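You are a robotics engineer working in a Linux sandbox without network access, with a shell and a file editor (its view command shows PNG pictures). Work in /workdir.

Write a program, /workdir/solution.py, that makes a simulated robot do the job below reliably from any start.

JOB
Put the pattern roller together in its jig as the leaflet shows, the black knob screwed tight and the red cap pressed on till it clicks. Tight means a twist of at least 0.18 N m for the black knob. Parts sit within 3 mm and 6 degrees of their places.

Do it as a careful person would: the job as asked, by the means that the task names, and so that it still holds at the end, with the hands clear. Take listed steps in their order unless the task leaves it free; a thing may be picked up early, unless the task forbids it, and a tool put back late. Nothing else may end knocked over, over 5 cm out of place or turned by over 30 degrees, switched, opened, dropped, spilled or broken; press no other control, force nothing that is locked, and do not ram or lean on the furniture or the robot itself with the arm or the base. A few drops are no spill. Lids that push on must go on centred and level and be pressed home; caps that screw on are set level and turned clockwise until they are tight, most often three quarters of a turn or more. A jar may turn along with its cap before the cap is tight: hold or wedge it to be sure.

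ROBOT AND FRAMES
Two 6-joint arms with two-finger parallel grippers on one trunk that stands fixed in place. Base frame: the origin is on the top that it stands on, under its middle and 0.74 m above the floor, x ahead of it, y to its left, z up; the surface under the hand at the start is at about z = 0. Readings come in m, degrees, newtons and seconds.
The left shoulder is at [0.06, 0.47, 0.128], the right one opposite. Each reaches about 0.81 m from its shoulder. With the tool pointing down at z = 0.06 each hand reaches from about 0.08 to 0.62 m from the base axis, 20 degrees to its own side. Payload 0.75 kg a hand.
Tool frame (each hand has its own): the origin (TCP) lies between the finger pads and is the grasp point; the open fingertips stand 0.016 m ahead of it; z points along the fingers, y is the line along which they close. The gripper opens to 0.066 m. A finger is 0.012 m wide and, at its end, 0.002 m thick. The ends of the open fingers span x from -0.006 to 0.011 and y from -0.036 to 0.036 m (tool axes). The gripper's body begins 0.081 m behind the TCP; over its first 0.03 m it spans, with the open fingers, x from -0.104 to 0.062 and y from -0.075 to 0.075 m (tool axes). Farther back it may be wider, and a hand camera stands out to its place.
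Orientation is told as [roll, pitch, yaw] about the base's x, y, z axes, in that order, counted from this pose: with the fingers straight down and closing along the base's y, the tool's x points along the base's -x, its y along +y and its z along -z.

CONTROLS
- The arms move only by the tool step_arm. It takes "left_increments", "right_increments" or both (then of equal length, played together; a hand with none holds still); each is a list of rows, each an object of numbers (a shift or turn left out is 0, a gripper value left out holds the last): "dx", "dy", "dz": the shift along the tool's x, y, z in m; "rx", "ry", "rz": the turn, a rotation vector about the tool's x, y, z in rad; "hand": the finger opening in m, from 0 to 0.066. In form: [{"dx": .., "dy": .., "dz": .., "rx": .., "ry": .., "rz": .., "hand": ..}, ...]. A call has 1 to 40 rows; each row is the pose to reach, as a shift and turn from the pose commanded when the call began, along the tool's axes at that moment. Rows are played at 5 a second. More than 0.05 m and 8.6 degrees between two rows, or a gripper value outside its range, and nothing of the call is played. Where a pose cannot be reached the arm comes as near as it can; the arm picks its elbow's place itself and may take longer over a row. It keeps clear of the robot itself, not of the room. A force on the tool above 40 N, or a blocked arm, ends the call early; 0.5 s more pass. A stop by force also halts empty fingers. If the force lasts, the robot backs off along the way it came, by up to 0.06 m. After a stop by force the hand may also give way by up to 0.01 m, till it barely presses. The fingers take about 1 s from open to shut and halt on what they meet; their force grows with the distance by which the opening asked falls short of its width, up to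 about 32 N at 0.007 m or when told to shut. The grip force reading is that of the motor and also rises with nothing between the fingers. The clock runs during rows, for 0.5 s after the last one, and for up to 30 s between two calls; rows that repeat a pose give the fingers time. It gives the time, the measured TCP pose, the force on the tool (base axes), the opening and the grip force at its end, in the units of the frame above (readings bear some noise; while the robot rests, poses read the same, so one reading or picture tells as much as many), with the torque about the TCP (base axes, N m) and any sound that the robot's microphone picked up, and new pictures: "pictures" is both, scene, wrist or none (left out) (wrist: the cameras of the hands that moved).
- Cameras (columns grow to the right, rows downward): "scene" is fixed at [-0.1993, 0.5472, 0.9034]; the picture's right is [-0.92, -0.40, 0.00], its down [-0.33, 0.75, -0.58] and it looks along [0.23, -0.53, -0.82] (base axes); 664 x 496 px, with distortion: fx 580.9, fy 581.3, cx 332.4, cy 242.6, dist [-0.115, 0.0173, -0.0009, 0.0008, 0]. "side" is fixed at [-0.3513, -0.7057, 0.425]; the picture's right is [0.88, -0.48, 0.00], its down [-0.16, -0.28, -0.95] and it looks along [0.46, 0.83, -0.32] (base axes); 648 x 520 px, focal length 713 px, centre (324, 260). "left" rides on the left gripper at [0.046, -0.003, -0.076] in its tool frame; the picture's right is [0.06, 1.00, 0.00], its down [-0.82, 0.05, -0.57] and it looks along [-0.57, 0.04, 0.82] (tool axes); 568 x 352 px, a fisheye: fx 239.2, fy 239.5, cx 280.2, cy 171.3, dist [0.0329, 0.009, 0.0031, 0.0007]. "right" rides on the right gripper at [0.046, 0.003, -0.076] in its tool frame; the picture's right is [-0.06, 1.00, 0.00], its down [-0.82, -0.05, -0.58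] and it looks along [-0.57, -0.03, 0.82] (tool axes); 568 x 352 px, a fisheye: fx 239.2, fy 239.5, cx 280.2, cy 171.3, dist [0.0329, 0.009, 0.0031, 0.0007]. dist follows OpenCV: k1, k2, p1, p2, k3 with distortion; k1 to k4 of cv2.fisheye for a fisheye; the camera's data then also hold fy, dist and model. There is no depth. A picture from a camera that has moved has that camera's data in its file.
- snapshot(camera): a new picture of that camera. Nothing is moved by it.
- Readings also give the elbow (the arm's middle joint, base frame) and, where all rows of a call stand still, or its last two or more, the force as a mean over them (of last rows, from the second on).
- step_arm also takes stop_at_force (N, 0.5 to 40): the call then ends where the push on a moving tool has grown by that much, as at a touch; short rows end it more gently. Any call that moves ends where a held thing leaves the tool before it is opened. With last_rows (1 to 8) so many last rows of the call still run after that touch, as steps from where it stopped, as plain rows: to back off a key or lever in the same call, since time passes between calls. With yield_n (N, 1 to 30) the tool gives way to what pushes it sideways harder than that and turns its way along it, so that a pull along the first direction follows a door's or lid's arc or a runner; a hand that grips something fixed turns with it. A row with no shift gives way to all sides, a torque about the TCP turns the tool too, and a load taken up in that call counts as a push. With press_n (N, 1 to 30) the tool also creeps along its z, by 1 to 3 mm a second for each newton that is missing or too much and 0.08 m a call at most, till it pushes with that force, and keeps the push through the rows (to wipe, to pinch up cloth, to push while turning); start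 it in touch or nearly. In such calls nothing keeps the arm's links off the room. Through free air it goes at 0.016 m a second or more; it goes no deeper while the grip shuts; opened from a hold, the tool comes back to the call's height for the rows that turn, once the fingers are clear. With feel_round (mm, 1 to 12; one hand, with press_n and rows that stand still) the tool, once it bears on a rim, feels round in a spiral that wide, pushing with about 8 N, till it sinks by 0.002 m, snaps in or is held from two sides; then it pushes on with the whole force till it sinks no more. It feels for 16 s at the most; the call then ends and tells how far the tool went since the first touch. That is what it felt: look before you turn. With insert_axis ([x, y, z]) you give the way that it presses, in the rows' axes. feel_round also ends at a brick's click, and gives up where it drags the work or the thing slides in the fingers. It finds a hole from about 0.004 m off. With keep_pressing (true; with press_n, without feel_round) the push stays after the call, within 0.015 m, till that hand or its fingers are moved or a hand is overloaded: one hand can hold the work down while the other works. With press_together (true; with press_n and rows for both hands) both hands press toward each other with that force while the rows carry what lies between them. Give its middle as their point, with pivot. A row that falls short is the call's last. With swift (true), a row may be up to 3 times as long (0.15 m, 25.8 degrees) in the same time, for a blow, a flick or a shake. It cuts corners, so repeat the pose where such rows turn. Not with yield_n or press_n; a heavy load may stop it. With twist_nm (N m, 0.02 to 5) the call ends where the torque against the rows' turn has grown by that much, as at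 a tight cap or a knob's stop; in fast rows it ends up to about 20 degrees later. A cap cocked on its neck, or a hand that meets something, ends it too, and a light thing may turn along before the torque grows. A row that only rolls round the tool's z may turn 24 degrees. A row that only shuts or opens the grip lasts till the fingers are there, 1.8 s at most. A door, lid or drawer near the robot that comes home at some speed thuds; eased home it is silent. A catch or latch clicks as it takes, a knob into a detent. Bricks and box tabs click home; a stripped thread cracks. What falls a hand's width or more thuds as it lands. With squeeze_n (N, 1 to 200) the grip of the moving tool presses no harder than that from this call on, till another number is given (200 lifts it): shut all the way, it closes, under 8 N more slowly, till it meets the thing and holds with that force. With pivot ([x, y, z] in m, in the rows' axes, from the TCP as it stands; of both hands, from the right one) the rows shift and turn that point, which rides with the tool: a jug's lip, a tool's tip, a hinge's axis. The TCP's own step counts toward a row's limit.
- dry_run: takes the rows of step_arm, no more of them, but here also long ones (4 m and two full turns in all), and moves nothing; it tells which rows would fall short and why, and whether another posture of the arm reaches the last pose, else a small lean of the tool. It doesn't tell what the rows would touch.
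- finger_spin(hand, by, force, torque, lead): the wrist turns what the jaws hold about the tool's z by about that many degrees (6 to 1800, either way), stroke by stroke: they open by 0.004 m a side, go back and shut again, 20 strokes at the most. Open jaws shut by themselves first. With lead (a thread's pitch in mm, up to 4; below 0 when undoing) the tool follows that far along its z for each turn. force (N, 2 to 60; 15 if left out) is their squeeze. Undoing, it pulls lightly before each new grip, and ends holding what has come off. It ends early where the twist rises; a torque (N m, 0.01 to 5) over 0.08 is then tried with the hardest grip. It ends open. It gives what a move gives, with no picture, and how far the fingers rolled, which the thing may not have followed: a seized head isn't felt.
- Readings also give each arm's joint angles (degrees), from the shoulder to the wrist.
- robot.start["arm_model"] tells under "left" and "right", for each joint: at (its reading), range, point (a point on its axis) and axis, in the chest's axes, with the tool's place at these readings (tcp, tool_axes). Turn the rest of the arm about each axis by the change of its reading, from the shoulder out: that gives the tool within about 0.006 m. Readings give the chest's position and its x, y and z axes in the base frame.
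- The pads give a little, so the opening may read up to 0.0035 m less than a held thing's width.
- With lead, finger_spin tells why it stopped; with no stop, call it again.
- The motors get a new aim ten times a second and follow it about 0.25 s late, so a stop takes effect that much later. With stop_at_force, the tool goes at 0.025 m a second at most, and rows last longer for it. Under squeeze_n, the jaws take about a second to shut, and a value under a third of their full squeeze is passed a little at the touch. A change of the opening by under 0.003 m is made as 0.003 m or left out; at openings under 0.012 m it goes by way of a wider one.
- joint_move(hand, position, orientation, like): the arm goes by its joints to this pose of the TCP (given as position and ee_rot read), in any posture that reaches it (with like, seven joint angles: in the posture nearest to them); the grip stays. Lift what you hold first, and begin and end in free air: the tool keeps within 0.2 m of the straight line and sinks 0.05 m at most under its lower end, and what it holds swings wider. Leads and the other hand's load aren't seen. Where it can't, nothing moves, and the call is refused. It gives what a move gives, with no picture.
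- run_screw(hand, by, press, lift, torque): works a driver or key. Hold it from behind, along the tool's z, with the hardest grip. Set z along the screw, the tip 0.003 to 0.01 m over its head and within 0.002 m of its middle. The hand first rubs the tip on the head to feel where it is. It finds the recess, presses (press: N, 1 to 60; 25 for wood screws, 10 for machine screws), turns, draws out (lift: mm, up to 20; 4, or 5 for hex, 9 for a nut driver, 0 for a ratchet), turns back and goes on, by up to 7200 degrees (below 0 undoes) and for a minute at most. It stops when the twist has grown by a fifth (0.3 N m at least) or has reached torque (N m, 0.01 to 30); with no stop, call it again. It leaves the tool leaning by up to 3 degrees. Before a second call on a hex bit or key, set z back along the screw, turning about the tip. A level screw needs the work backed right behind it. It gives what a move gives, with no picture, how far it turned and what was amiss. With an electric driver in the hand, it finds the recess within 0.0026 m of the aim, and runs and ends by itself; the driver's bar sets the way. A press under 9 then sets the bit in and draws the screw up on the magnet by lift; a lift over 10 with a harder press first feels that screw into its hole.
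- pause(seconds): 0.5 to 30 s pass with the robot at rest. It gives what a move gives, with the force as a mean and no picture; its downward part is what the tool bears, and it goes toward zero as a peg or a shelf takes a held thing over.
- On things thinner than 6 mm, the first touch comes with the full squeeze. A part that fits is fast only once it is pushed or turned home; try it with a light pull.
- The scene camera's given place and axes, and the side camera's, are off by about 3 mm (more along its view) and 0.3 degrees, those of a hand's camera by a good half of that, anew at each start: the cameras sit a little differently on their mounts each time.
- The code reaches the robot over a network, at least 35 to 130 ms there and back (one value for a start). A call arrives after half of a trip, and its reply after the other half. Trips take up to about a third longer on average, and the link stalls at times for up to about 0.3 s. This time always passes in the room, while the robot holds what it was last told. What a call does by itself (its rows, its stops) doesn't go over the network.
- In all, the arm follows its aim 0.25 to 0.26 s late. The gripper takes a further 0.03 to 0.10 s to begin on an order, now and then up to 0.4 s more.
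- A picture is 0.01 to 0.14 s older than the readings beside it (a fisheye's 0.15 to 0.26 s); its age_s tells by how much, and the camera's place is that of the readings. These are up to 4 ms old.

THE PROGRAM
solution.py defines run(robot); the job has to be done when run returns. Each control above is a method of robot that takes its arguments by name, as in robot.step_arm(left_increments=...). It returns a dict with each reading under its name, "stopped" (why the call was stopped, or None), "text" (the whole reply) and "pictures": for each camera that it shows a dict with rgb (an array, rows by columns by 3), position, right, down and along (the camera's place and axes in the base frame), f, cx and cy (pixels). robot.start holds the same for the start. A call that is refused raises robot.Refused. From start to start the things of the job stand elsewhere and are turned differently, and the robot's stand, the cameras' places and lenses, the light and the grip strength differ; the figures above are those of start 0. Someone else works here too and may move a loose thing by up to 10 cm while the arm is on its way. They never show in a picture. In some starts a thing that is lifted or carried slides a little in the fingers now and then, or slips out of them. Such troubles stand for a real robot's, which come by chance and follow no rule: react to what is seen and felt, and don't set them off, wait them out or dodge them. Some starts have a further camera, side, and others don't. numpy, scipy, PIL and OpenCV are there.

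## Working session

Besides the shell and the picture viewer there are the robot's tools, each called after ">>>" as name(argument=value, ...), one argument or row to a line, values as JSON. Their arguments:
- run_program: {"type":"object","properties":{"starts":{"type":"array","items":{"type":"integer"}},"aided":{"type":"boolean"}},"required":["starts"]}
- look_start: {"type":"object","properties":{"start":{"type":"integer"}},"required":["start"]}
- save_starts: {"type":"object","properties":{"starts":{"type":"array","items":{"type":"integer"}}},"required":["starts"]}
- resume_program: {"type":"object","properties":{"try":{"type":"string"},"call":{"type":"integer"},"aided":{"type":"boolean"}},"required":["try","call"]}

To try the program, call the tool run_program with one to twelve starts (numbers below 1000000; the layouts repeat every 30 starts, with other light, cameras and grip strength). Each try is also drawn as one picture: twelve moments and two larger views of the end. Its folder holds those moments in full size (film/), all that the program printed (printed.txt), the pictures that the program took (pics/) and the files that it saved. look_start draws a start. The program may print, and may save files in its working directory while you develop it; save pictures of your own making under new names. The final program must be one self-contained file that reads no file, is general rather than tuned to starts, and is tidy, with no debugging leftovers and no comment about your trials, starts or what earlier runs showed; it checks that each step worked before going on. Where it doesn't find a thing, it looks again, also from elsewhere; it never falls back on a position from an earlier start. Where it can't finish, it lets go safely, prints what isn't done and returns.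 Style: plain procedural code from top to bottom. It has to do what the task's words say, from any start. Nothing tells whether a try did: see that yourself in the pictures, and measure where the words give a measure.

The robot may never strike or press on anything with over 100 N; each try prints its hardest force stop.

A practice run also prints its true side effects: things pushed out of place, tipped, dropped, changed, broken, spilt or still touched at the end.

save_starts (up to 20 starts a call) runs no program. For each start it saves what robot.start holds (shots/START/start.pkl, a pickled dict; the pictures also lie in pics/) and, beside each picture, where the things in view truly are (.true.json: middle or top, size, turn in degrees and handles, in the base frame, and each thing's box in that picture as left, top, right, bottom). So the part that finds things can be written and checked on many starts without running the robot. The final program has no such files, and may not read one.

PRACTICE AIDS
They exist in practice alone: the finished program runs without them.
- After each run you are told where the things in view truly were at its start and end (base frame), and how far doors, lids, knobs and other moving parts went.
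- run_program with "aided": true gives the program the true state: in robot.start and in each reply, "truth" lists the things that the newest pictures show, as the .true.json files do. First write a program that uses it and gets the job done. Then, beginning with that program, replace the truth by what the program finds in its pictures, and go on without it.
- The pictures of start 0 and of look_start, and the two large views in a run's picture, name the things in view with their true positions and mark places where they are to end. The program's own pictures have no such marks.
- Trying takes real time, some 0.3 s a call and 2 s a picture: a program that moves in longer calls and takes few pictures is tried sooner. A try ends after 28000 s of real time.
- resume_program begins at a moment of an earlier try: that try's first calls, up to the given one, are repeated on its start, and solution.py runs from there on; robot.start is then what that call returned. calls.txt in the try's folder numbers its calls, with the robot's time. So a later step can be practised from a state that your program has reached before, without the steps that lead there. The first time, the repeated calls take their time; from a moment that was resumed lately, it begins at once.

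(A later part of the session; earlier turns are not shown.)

View /workdir/dev/sheet0.png

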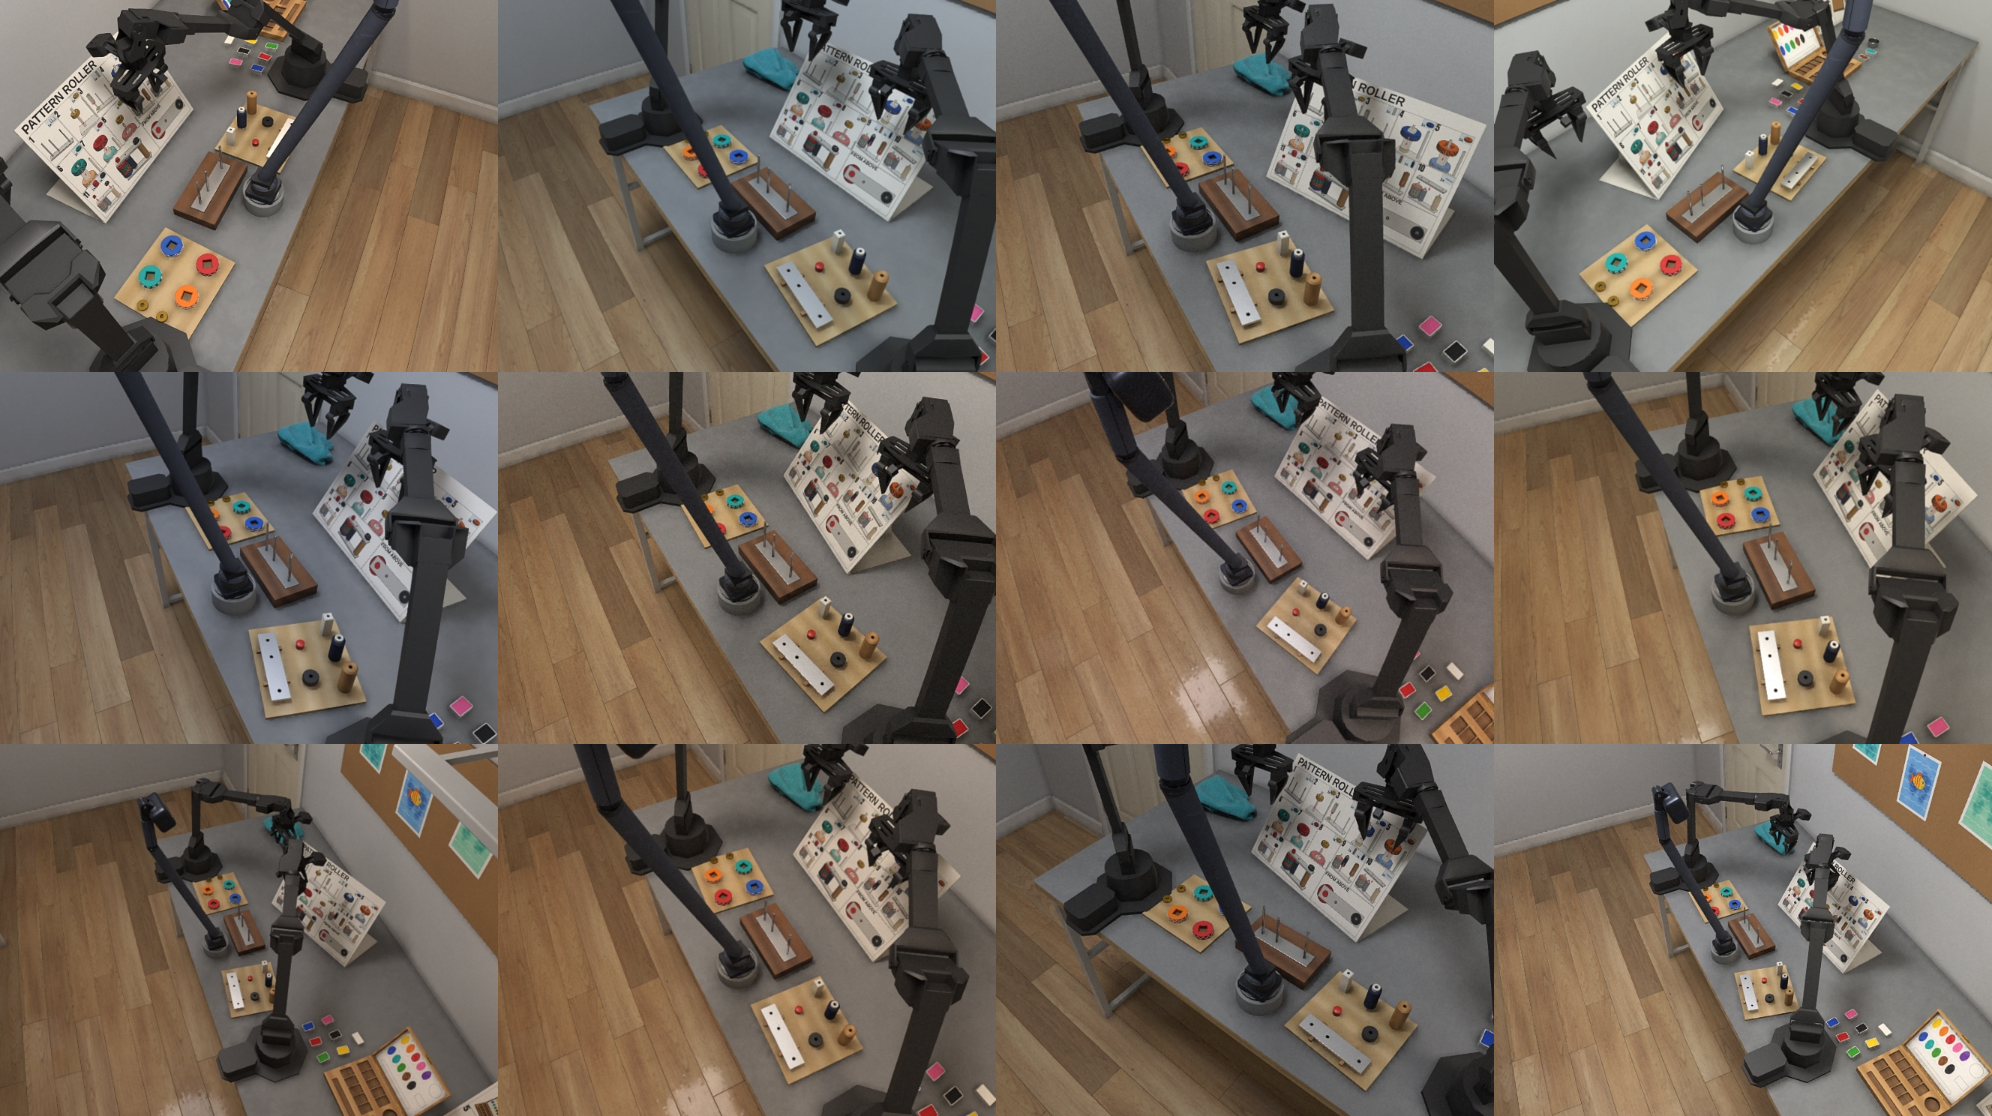

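```bash
cd /workdir; python3 -c "
import cv2
a=cv2.imread('shots/0/pics/000_right.png'); a=cv2.rotate(a,cv2.ROTATE_180); cv2.imwrite('dev/a.png',cv2.resize(a,None,fx=2.5,fy=2.5,interpolation=cv2.INTER_CUBIC))
"
```

```text
(no output)
```

View /workdir/dev/a.png

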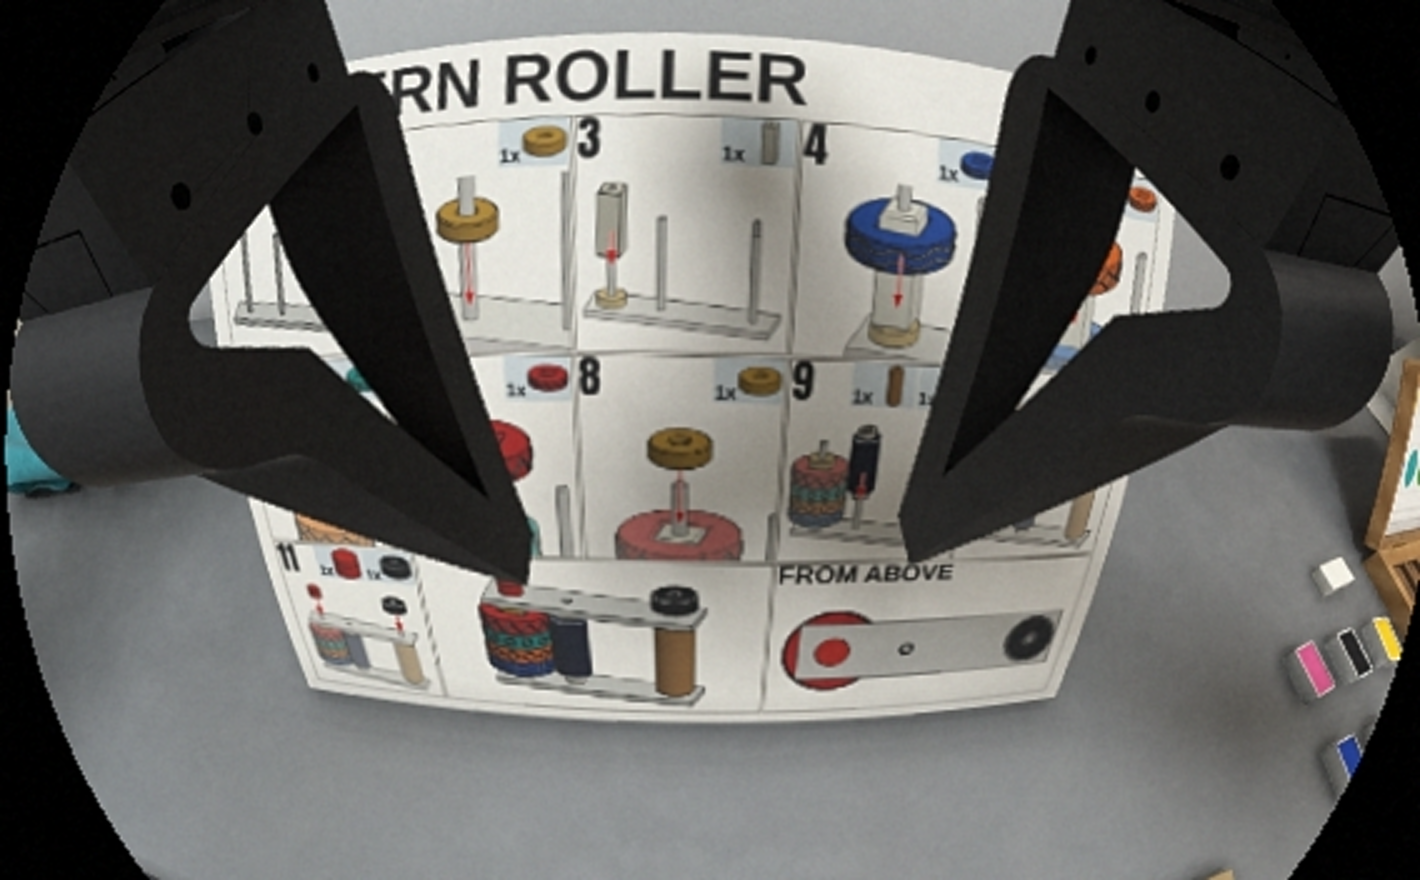

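```bash
cd /workdir; cat > dev/base.py <<'E'
import numpy as np, cv2, pickle, time
from scipy.spatial.transform import Rotation as Rot

DOWN = np.diag([-1.0, 1.0, -1.0])
LOG = []

def rot_of(rpy):
    return Rot.from_euler('xyz', rpy, degrees=True).as_matrix() @ DOWN

class G: pass
def init(robot):
    G.robot = robot; G.last = robot.start; G.n = 0
    LOG.append(('start', None, strip(robot.start)))
def strip(r):
    return {k: v for k, v in r.items()}
def call(name, tag='', **kw):
    r = getattr(G.robot, name)(**kw)
    G.n += 1
    if name != 'dry_run':
        G.last = {**G.last, **r}
    LOG.append((name + ':' + tag, kw, strip(r)))
    return r
def pose(h):
    return np.array(G.last[h + '_position']), rot_of(G.last[h + '_ee_rot'])
def rows_to(h, p, R, step=0.025, ang=6.0, hand=None, hold=1):
    p0, R0 = pose(h)
    d = R0.T @ (np.array(p) - p0); w = Rot.from_matrix(R0.T @ R).as_rotvec()
    n = int(max(1, np.ceil(np.linalg.norm(d) / step), np.ceil(np.degrees(np.linalg.norm(w)) / ang)))
    rows = []
    for i in list(range(1, n + 1)) + [n] * hold:
        r = dict(zip(('dx', 'dy', 'dz', 'rx', 'ry', 'rz'), map(float, np.r_[d, w] * i / n)))
        if hand is not None: r['hand'] = hand
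        rows.append(r)
    return rows
def go(h, p, rpy, pic='none', tag='', **kw):
    opts = {k: kw.pop(k) for k in ('step', 'ang', 'hand', 'hold') if k in kw}
    r = call('step_arm', tag, **{h + '_increments': rows_to(h, p, rot_of(rpy), **opts)}, pictures=pic, **kw)
    print(G.n, tag, h, 'want', np.round(p, 4), rpy, 'got', r[h + '_position'], r[h + '_ee_rot'], 'F', r[h + '_contact_force'], 'j', r[h + '_joint angles'], r['stopped'], 't', r['time_s'])
    return r
def dry(h, p, rpy):
    r = call('dry_run', **{h + '_increments': rows_to(h, p, rot_of(rpy), step=0.05, ang=20, hold=0)})
    print('dry', h, p, rpy, r['text'])
def save():
    pickle.dump(LOG, open('log.pkl', 'wb'))
E
cat > dev/e1.py <<'E'
def run(robot):
    init(robot)
    try:
        print(robot.start.get('truth'))
        go('right', [0.15, -0.21, 0.24], [0, 0, 0], 'both', 'rb')
        print(G.last['text'])
        print({k: type(v) for k, v in G.last.items()})
        go('right', [0.11, -0.21, 0.13], [0, 0, 0], 'wrist', 'rb2')
        go('right', [0.11, -0.21, 0.13], [0, 0, 40], 'wrist', 'rb3')
        go('right', [0.11, -0.21, 0.13], [0, 0, 90], 'wrist', 'rb4')
        go('right', [0.125, -0.03, 0.17], [0, 0, 90], 'both', 'rj')
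        go('right', [0.125, 0.0, 0.17], [0, 0, 45], 'both', 'rj')
        go('right', [0.125, 0.03, 0.16], [0, 0, 0], 'both', 'rj')
        go('right', [0.22, 0.0, 0.20], [0, -25, 0], 'wrist', 'leaf')
        go('right', [0.22, -0.1, 0.20], [0, -25, 0], 'wrist', 'leaf')
        go('right', [0.22, 0.1, 0.20], [0, -25, 0], 'wrist', 'leaf')
        go('right', [0.2, -0.21, 0.24], [0, 0, 0], 'none', 'rb')
        go('left', [0.15, 0.27, 0.2], [0, 0, 0], 'both', 'lb')
        go('left', [0.12, 0.27, 0.10], [0, 0, 0], 'wrist', 'lb')
        for yaw in (-180, -135, -90, -45, 0, 45, 90):
            dry('left', [0.078, 0.358, 0.02], [0, 0, yaw])
            dry('left', [0.128, 0.358, 0.02], [0, 0, yaw])
        go('left', [0.139, 0.207, 0.06], [0, 0, 0], 'wrist', 'lb')
        go('left', [0.139, 0.207, 0.16], [0, 0, 0], 'none', 'lb')
        go('left', [0.125, 0.08, 0.16], [0, 0, 0], 'both', 'lj')
        go('left', [0.125, 0.08, 0.16], [0, 0, -45], 'wrist', 'lj')
        go('left', [0.125, 0.08, 0.16], [0, 0, -90], 'both', 'lj')
    finally:
        save()
E
cat dev/base.py dev/e1.py > solution.py
```

```text
(no output)
```

>>> run_program(
  starts=[0],
  aided=true,
)

```text
start 0: the program ran to its end; ended at 41 s after 32 calls; force stops 0; side effects: none; picture: runs/004_start0/film.png
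truly, at the start (base frame, m): blue wave ring middle [0.139, 0.207, 0.015], turned -95.0 degrees; orange diamond ring middle [0.051, 0.3, 0.015], turned -83.0 degrees; teal bubble ring middle [0.146, 0.292, 0.015], turned -71.0 degrees; red zigzag ring middle [0.044, 0.215, 0.015], turned -59.0 degrees; brass collar middle [0.079, 0.359, 0.012], turned 85.0 degrees; brass collar middle [0.129, 0.355, 0.012], turned 85.0 degrees; square core middle [0.145, -0.128, 0.036], turned -92.0 degrees; ink roller middle [0.143, -0.193, 0.044], turned -92.0 degrees; wooden grip middle [0.141, -0.258, 0.044], turned -92.0 degrees; side plate middle [0.019, -0.189, 0.019], turned -92.0 degrees; black knob middle [0.082, -0.231, 0.017], turned 88.0 degrees; red axle cap middle [0.084, -0.151, 0.016], turned 88.0 degrees; pattern roller leaflet middle [0.406, 0.001, 0.133], turned -92.0 degrees; roller frame middle [0.125, 0.03, 0.072], turned -90.0 degrees; roller jig middle [0.125, 0.03, 0.015], turned -90.0 degrees; teal t-shirt middle [0.509, 0.553, 0.03], its own corners (two of the hem, then the upper outer ends) [[0.543, 0.542, 0.002], [0.534, 0.484, 0.002], [0.553, 0.521, 0.023], [0.474, 0.553, 0.002]], the middle of its top edge [0.476, 0.49, 0.003], 21% lying open
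truly, at the end (base frame, m): blue wave ring middle [0.139, 0.207, 0.015], turned -95.0 degrees; orange diamond ring middle [0.051, 0.3, 0.015], turned -83.0 degrees; teal bubble ring middle [0.146, 0.292, 0.015], turned -71.0 degrees; red zigzag ring middle [0.044, 0.215, 0.015], turned -59.0 degrees; brass collar middle [0.079, 0.359, 0.012], turned 85.0 degrees; brass collar middle [0.129, 0.355, 0.012], turned 85.0 degrees; square core middle [0.145, -0.128, 0.036], turned -92.0 degrees; ink roller middle [0.143, -0.193, 0.044], turned -92.0 degrees; wooden grip middle [0.141, -0.258, 0.044], turned -92.0 degrees; side plate middle [0.019, -0.189, 0.019], turned -92.0 degrees; black knob middle [0.082, -0.231, 0.017], turned 88.0 degrees; red axle cap middle [0.084, -0.151, 0.016], turned 88.0 degrees; roller frame middle [0.125, 0.03, 0.072], turned -90.0 degrees; roller jig middle [0.125, 0.03, 0.015], turned -90.0 degrees; ring board middle [0.094, 0.274, 0.004], turned -95.0 degrees; roller parts board middle [0.081, -0.191, 0.011], turned -92.0 degrees
no clear posture reaches the last pose from here)
dry left [0.128, 0.358, 0.02] [0, 0, -45] left hand would fall short: row 2, 3 (row 2: the arm would meet the robot's body; short by 0.004 m and 1.0 degrees; no clear posture reaches the last pose from here; it does with the tool turned by [0.0, 30.0, 0.0] degrees about the base axes)
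dry left [0.078, 0.358, 0.02] [0, 0, 0] left hand would fall short: row 2, 3 (row 2: the arm would meet the robot's body; short by 0.017 m and 0.0 degrees; no clear posture reaches the last pose from here)
dry left [0.128, 0.358, 0.02] [0, 0, 0] left hand would fall short: row 2, 3 (row 2: the arm would meet the robot's body; short by 0.011 m and 0.0 degrees; no clear posture reaches the last pose from here)
dry left [0.078, 0.358, 0.02] [0, 0, 45] left hand would fall short: row 2, 3 (row 2: the arm would meet the robot's body; short by 0.016 m and 6.0 degrees; no clear posture reaches the last pose from here)
dry left [0.128, 0.358, 0.02] [0, 0, 45] left hand would fall short: row 2, 3 (row 2: the arm would meet the robot's body; short by 0.012 m and 5.0 degrees; no clear posture reaches the last pose from here)
dry left [0.078, 0.358, 0.02] [0, 0, 90] left hand would fall short: row 3, 4, 5 (row 3: the arm would meet the robot's body; short by 0.011 m and 7.0 degrees; no clear posture reaches the last pose from here)
dry left [0.128, 0.358, 0.02] [0, 0, 90] left hand would fall short: row 4, 5 (row 4: the arm would meet the robot's body; short by 0.018 m and 13.0 degrees; no clear posture reaches the last pose from here; it does with the tool turned by [21.0, 21.0, 0.0] degrees about the base axes)
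28 lb left want [0.139 0.207 0.06 ] [0, 0, 0] got [0.1363, 0.2114, 0.0569] [0.3, 0.3, -0.2] F [-1.4, 3.7, -0.6] j [73.5, -6.0, 0.0, 131.9, 0.2, 54.5, 73.0] None t 32.6
29 lb left want [0.139 0.207 0.16 ] [0, 0, 0] got [0.1385, 0.2065, 0.155] [0.7, 0.3, 0.1] F [0.9, -0.6, -3.1] j [73.3, -13.4, 0.0, 118.7, 0.1, 75.5, 73.3] None t 34.3
30 lj left want [0.125 0.08  0.16 ] [0, 0, 0] got [0.1288, 0.0813, 0.167] [-0.2, -0.2, 0.0] F [-1.1, 5.9, -1.5] j [80.0, 7.5, 0.0, 92.3, -0.1, 80.0, 80.0] None t 36.3
31 lj left want [0.125 0.08  0.16 ] [0, 0, -45] got [0.1243, 0.0759, 0.1612] [-0.3, -0.8, -44.4] F [0.3, -1.4, 2.2] j [80.9, 8.2, 0.0, 92.5, -0.2, 78.6, 36.4] None t 38.7
32 lj left want [0.125 0.08  0.16 ] [0, 0, -90] got [0.1224, 0.0792, 0.1597] [-0.1, 0.2, -90.1] F [0.2, 0.5, 0.2] j [80.9, 8.2, 0.0, 92.7, 0.1, 79.3, -9.3] None t 41.0
```

```bash
cd /workdir; ls runs/004_start0 runs/004_start0/pics; cut -c1-420 runs/004_start0/printed.txt | tail -n +2 | head -70
```

```text
runs/004_start0:
calls.txt
film
film.png
log.pkl
pics
printed.txt
solution.py

runs/004_start0/pics:
000_left.json
000_left.png
000_right.json
000_right.png
000_scene.json
000_scene.png
000_side.json
000_side.png
001_right.json
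001_right.png
001_scene.json
001_scene.png
002_right.json
002_right.png
003_right.json
003_right.png
004_right.json
004_right.png
006_right.json
006_right.png
006_scene.json
006_scene.png
007_right.json
007_right.png
007_scene.json
007_scene.png
008_right.json
008_right.png
008_scene.json
008_scene.png
009_right.json
009_right.png
010_right.json
010_right.png
011_right.json
011_right.png
014_left.json
014_left.png
014_scene.json
014_scene.png
015_left.json
015_left.png
030_left.json
030_left.png
033_left.json
033_left.png
033_scene.json
033_scene.png
034_left.json
034_left.png
035_left.json
035_left.png
035_scene.json
035_scene.png
1 rb right want [ 0.15 -0.21  0.24] [0, 0, 0] got [0.1515, -0.2105, 0.239] [0.3, -0.3, -0.3] F [1.9, 3.9, 2.5] j [70.7, -16.1, 0.0, 105.0, -0.2, 90.8, 71.0] None t 2.8
time_s: 2.8
left_position: [0.3885, 0.3815, 0.2408]
left_ee_rot: [0.4, 0.9, 0.0]
left_contact_force: [0.3, 0.5, -0.5]
left_torque: [-0.05, 0.03, -0.03]
left_finger_gap: 0.066
left_finger_force: 0.1
left_joint angles: [15.2, -2.9, 0.0, 91.1, -0.2, 92.9, 15.1]
left_elbow: [0.1029, 0.4579, 0.431]
right_position: [0.1515, -0.2105, 0.239]
right_ee_rot: [0.3, -0.3, -0.3]
right_contact_force: [1.9, 3.9, 2.5]
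right_torque: [-0.04, 0.08, 0.07]
right_finger_gap: 0.066
right_finger_force: 0.0
right_joint angles: [70.7, -16.1, 0.0, 105.0, -0.2, 90.8, 71.0]
right_elbow: [0.051, -0.495, 0.433]
right joints allow a turn about the tool's z of: [100.0, -240.0]
chest position: [0.0, -0.0002, 0.128]
chest axes: [[1.0, 0.0, 0.0], [0.0, 1.0, 0.0], [0.0, 0.0, 1.0]]
{'stopped': <class 'NoneType'>, 'text': <class 'str'>, 'time_s': <class 'float'>, 'left_position': <class 'list'>, 'left_ee_rot': <class 'list'>, 'left_contact_force': <class 'list'>, 'left_torque': <class 'list'>, 'left_finger_gap': <class 'float'>, 'left_finger_force': <class 'float'>, 'left_joint angles': <class 'list'>, 'left_elbow': <class 'list'>, 'right_position': <class 'list'>, 'right_ee_rot': <class 'list'>
2 rb2 right want [ 0.11 -0.21  0.13] [0, 0, 0] got [0.1107, -0.2098, 0.1343] [0.5, -0.2, 0.3] F [0.4, 0.0, 2.6] j [79.1, -15.0, 0.0, 124.3, -0.1, 70.1, 78.8] None t 4.5
3 rb3 right want [ 0.11 -0.21  0.13] [0, 0, 40] got [0.1087, -0.2102, 0.1285] [0.0, -0.1, 39.4] F [0.6, 1.5, 0.5] j [79.4, -14.4, 0.0, 124.9, -0.1, 69.5, 40.0] None t 6.7
4 rb4 right want [ 0.11 -0.21  0.13] [0, 0, 90] got [0.1084, -0.2123, 0.1282] [0.0, 0.5, 90.3] F [-0.6, -1.2, -1.2] j [79.4, -14.4, 0.0, 125.0, -0.1, 70.0, -10.9] None t 9.3
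5 rj right want [ 0.125 -0.03   0.17 ] [0, 0, 90] got [0.1274, -0.0297, 0.1715] [0.0, 0.1, 90.3] F [-0.8, -6.8, -1.6] j [81.3, 17.4, 0.0, 77.4, 0.0, 85.3, -9.1] None t 11.6
6 rj right want [0.125 0.    0.17 ] [0, 0, 45] got [0.1239, -0.0009, 0.169] [-0.2, 0.2, 44.9] F [-0.2, -8.7, -1.8] j [82.3, 23.5, 0.0, 68.5, -0.1, 88.3, 37.3] None t 14.0
7 rj right want [0.125 0.03  0.16 ] [0, 0, 0] got [0.1257, 0.03, 0.1597] [-0.1, 0.2, 0.1] F [-0.2, -9.3, -2.3] j [82.4, 30.9, 0.0, 58.3, 0.2, 91.0, 82.3] None t 16.4
8 leaf right want [0.22 0.   0.2 ] [0, -25, 0] got [0.2142, 0.0052, 0.1915] [-0.7, -24.6, 0.5] F [1.7, 9.6, 1.2] j [81.5, 25.3, 0.0, 64.9, -24.3, 86.8, 81.9] None t 18.1
9 leaf right want [ 0.22 -0.1   0.2 ] [0, -25, 0] got [0.2187, -0.1006, 0.2031] [0.5, -25.0, 0.0] F [0.3, 6.3, 0.7] j [78.5, 3.5, 0.0, 94.2, -24.9, 77.7, 82.8] None t 19.9
10 leaf right want [0.22 0.1  0.2 ] [0, -25, 0] got [0.2252, 0.0717, 0.2036] [0.3, -25.1, -1.1] F [-1.3, -5.3, -0.2] j [81.5, 51.1, 0.0, 16.5, -26.0, 106.9, 73.6] None t 22.4
11 rb right want [ 0.2  -0.21  0.24] [0, 0, 0] got [0.2011, -0.2068, 0.2385] [0.7, -0.3, 0.7] F [1.7, 4.7, 2.0] j [61.8, -11.9, 0.0, 101.1, 0.1, 90.1, 61.0] None t 25.6
12 lb left want [0.15 0.27 0.2 ] [0, 0, 0] got [0.1511, 0.2701, 0.1997] [0.5, -0.3, -0.1] F [2.0, -3.1, 2.9] j [65.9, -26.0, 0.0, 120.7, -0.5, 85.7, 65.8] None t 28.6
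13 lb left want [0.12 0.27 0.1 ] [0, 0, 0] got [0.1228, 0.2685, 0.1021] [-0.4, -0.7, 0.2] F [1.4, 0.1, 1.9] j [73.2, -23.1, 0.0, 137.9, -0.5, 64.7, 73.6] None t 30.4
dry left [0.078, 0.358, 0.02] [0, 0, -180] left hand would fall short: row 6, 7, 8, 9 (row 6: joint 6 at its end (1 is at the shoulder); short by 0.015 m and 20.0 degrees; no clear posture reaches the last pose from here)
dry left [0.128, 0.358, 0.02] [0, 0, -180] left hand would fall short: row 6, 7, 8, 9 (row 6: joint 6 at its end (1 is at the shoulder); short by 0.007 m and 11.0 degrees; no clear posture reaches the last pose from here)
dry left [0.078, 0.358, 0.02] [0, 0, -135] left hand would fall short: row 6, 7 (row 6: the arm would meet the robot's body; short by 0.021 m and 22.0 degrees; no clear posture reaches the last pose from here)
dry left [0.128, 0.358, 0.02] [0, 0, -135] left hand would fall short: row 6, 7 (row 6: the arm would meet the robot's body; short by 0.017 m and 20.0 degrees; no clear posture reaches the last pose from here)
dry left [0.078, 0.358, 0.02] [0, 0, -90] left hand would fall short: row 4, 5 (row 4: the arm would meet the robot's body; short by 0.005 m and 4.0 degrees; no clear posture reaches the last pose from here)
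dry left [0.128, 0.358, 0.02] [0, 0, -90] left hand would fall short: row 5 (row 5: the arm would meet the robot's body; short by 0.015 m and 11.0 degrees; no clear posture reaches the last pose from here; it does with the tool turned by [21.0, 21.0, 0.0] degrees about the base axes)
dry left [0.078, 0.358, 0.02] [0, 0, -45] left hand would fall short: row 2, 3 (row 2: the arm would meet the robot's body; short by 0.016 m and 6.0 degrees; no clear posture reaches the last pose from here)
dry left [0.128, 0.358, 0.02] [0, 0, -45] left hand would fall short: row 2, 3 (row 2: the arm would meet the robot's body; short by 0.004 m and 1.0 degrees; no clear posture reaches the last pose from here; it does with the tool turned by [0.0, 30.0, 0.0] degrees about the base axes)
dry left [0.078, 0.358, 0.02] [0, 0, 0] left hand would fall short: row 2, 3 (row 2: the arm would meet the robot's body; short by 0.017 m and 0.0 degrees; no clear posture reaches the last pose from here)
dry left [0.128, 0.358, 0.02] [0, 0, 0] left hand would fall short: row 2, 3 (row 2: the arm would meet the robot's body; short by 0.011 m and 0.0 degrees; no clear posture reaches the last pose from here)
dry left [0.078, 0.358, 0.02] [0, 0, 45] left hand would fall short: row 2, 3 (row 2: the arm would meet the robot's body; short by 0.016 m and 6.0 degrees; no clear posture reaches the last pose from here)
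dry left [0.128, 0.358, 0.02] [0, 0, 45] left hand would fall short: row 2, 3 (row 2: the arm would meet the robot's body; short by 0.012 m and 5.0 degrees; no clear posture reaches the last pose from here)
dry left [0.078, 0.358, 0.02] [0, 0, 90] left hand would fall short: row 3, 4, 5 (row 3: the arm would meet the robot's body; short by 0.011 m and 7.0 degrees; no clear posture reaches the last pose from here)
dry left [0.128, 0.358, 0.02] [0, 0, 90] left hand would fall short: row 4, 5 (row 4: the arm would meet the robot's body; short by 0.018 m and 13.0 degrees; no clear posture reaches the last pose from here; it does with the tool turned by [21.0, 21.0, 0.0] degrees about the base axes)
28 lb left want [0.139 0.207 0.06 ] [0, 0, 0] got [0.1363, 0.2114, 0.0569] [0.3, 0.3, -0.2] F [-1.4, 3.7, -0.6] j [73.5, -6.0, 0.0, 131.9, 0.2, 54.5, 73.0] None t 32.6
29 lb left want [0.139 0.207 0.16 ] [0, 0, 0] got [0.1385, 0.2065, 0.155] [0.7, 0.3, 0.1] F [0.9, -0.6, -3.1] j [73.3, -13.4, 0.0, 118.7, 0.1, 75.5, 73.3] None t 34.3
30 lj left want [0.125 0.08  0.16 ] [0, 0, 0] got [0.1288, 0.0813, 0.167] [-0.2, -0.2, 0.0] F [-1.1, 5.9, -1.5] j [80.0, 7.5, 0.0, 92.3, -0.1, 80.0, 80.0] None t 36.3
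31 lj left want [0.125 0.08  0.16 ] [0, 0, -45] got [0.1243, 0.0759, 0.1612] [-0.3, -0.8, -44.4] F [0.3, -1.4, 2.2] j [80.9, 8.2, 0.0, 92.5, -0.2, 78.6, 36.4] None t 38.7
32 lj left want [0.125 0.08  0.16 ] [0, 0, -90] got [0.1224, 0.0792, 0.1597] [-0.1, 0.2, -90.1] F [0.2, 0.5, 0.2] j [80.9, 8.2, 0.0, 92.7, 0.1, 79.3, -9.3] None t 41.0
```

View /workdir/runs/004_start0/film.png

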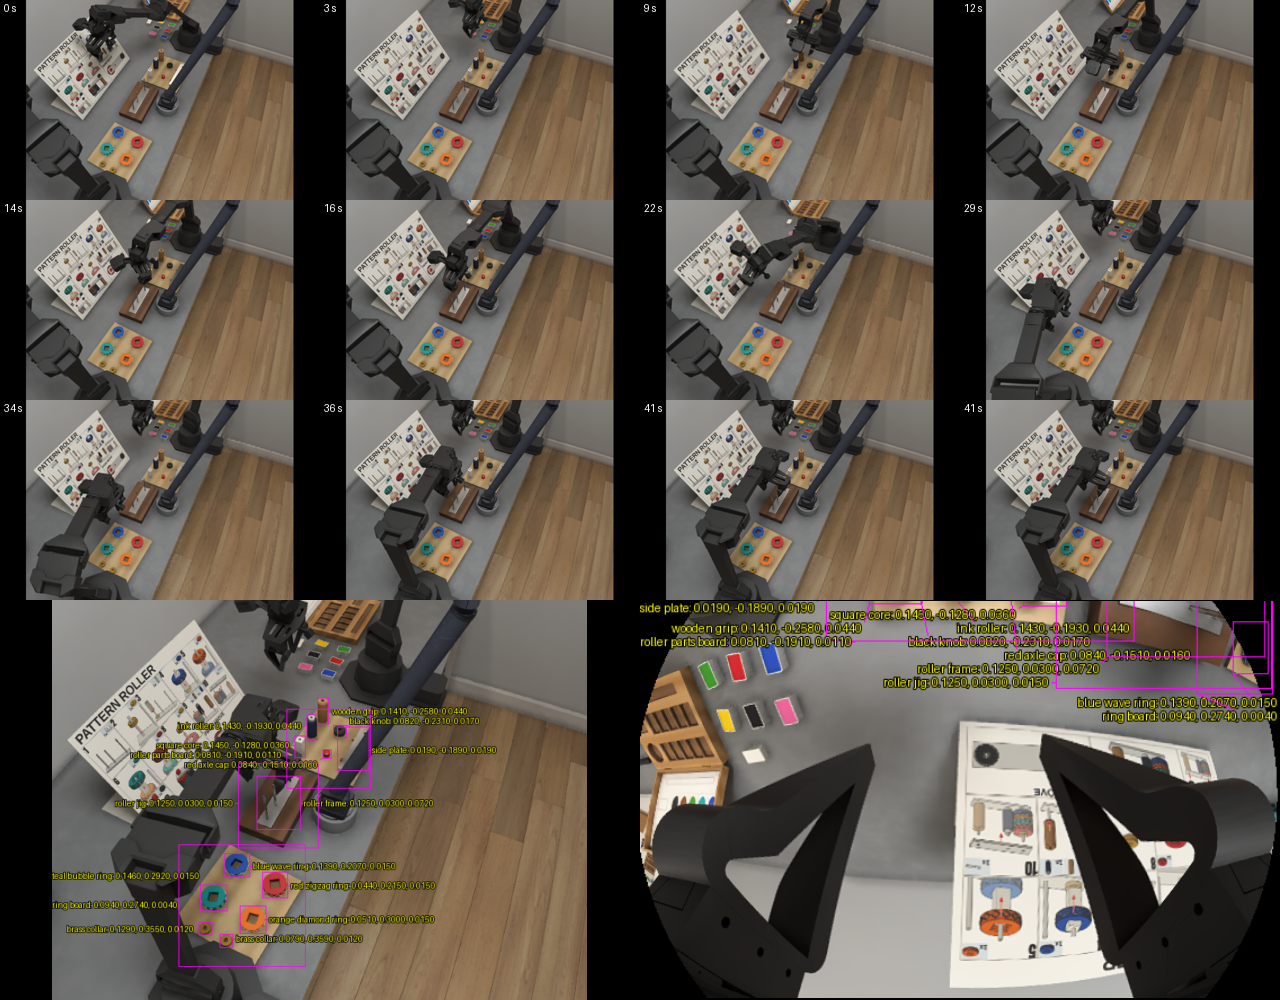

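```bash
cd /workdir; cat > dev/mont.py <<'E'
import sys, cv2, numpy as np, os
# mont.py out cols scale files...
out=sys.argv[1]; cols=int(sys.argv[2]); sc=float(sys.argv[3]); ims=[]
for f in sys.argv[4:]:
    a=cv2.imread(f)
    a=cv2.resize(a,None,fx=sc,fy=sc,interpolation=cv2.INTER_CUBIC)
    cv2.putText(a,os.path.basename(f)[:-4],(4,16),cv2.FONT_HERSHEY_SIMPLEX,0.55,(0,255,255),1)
    ims.append(a)
H=max(a.shape[0] for a in ims); W=max(a.shape[1] for a in ims)
ims=[cv2.copyMakeBorder(a,0,H-a.shape[0],0,W-a.shape[1],cv2.BORDER_CONSTANT) for a in ims]
while len(ims)%cols: ims.append(np.zeros_like(ims[0]))
cv2.imwrite(out,np.vstack([np.hstack(ims[i:i+cols]) for i in range(0,len(ims),cols)]))
E
P=runs/004_start0/pics; python3 dev/mont.py dev/a.png 3 1.15 $P/00[2346789]_right.png $P/0{15,30,33,34,35}_left.png
```

```text
(no output)
```

View /workdir/dev/a.png

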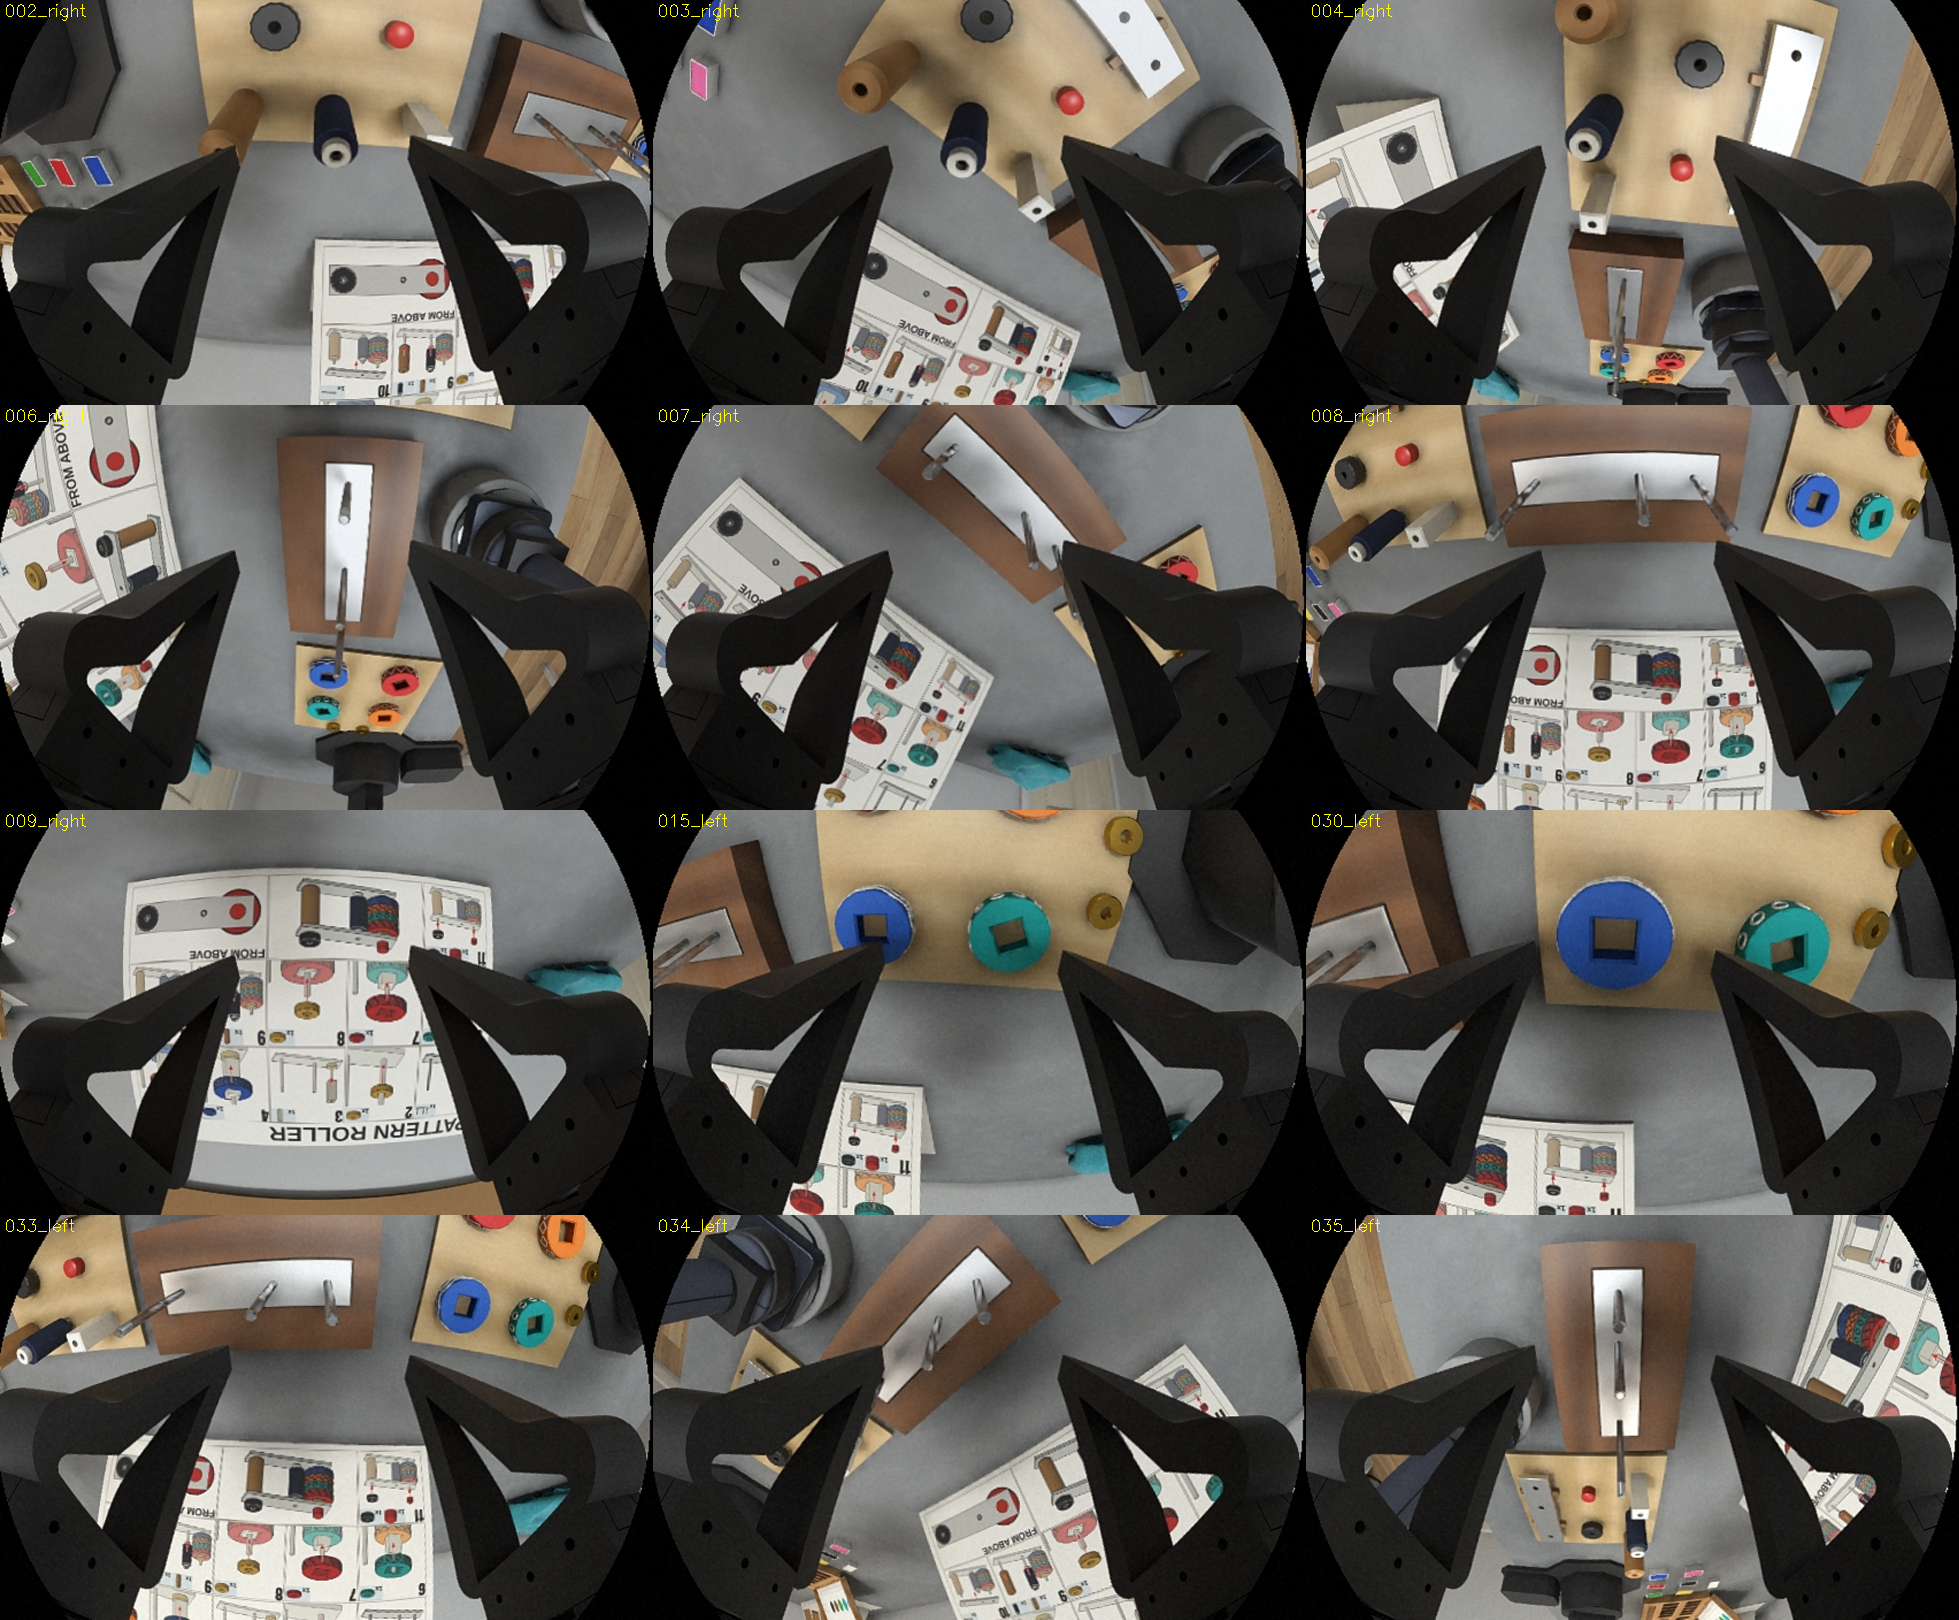

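```bash
cd /workdir; cat > dev/crop.py <<'E'
import sys, cv2, numpy as np, os
# crop.py out cols size  file:x:y:half ...
out=sys.argv[1]; cols=int(sys.argv[2]); S=int(sys.argv[3]); ims=[]
for s in sys.argv[4:]:
    f,x,y,h=s.split(':'); x,y,h=int(x),int(y),int(h)
    a=cv2.copyMakeBorder(cv2.imread(f),200,200,200,200,cv2.BORDER_CONSTANT)[y-h+200:y+h+200,x-h+200:x+h+200]
    a=cv2.resize(a,(S,S),interpolation=cv2.INTER_CUBIC)
    cv2.putText(a,os.path.basename(f)[:-4],(4,16),cv2.FONT_HERSHEY_SIMPLEX,0.5,(0,255,255),1)
    ims.append(a)
while len(ims)%cols: ims.append(np.zeros_like(ims[0]))
cv2.imwrite(out,np.vstack([np.hstack(ims[i:i+cols]) for i in range(0,len(ims),cols)]))
E
P=runs/004_start0/pics; python3 dev/crop.py dev/a.png 4 400 $P/015_left.png:400:55:55 $P/030_left.png:270:108:60 $P/033_left.png:265:72:45 $P/007_right.png:255:50:40 $P/004_right.png:250:110:40 $P/004_right.png:345:55:35 $P/004_right.png:420:80:70 $P/003_right.png:335:165:35
python3 - <<'E'
import cv2
ims=[]
for n in ('009','010'):
    a=cv2.rotate(cv2.imread(f'/workdir/runs/004_start0/pics/{n}_right.png'),cv2.ROTATE_180)
    ims.append(cv2.resize(a[50:310,90:480],None,fx=2.3,fy=2.3,interpolation=cv2.INTER_CUBIC))
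cv2.imwrite('/workdir/dev/b.png',cv2.hconcat(ims))
E
```

```text
(no output)
```

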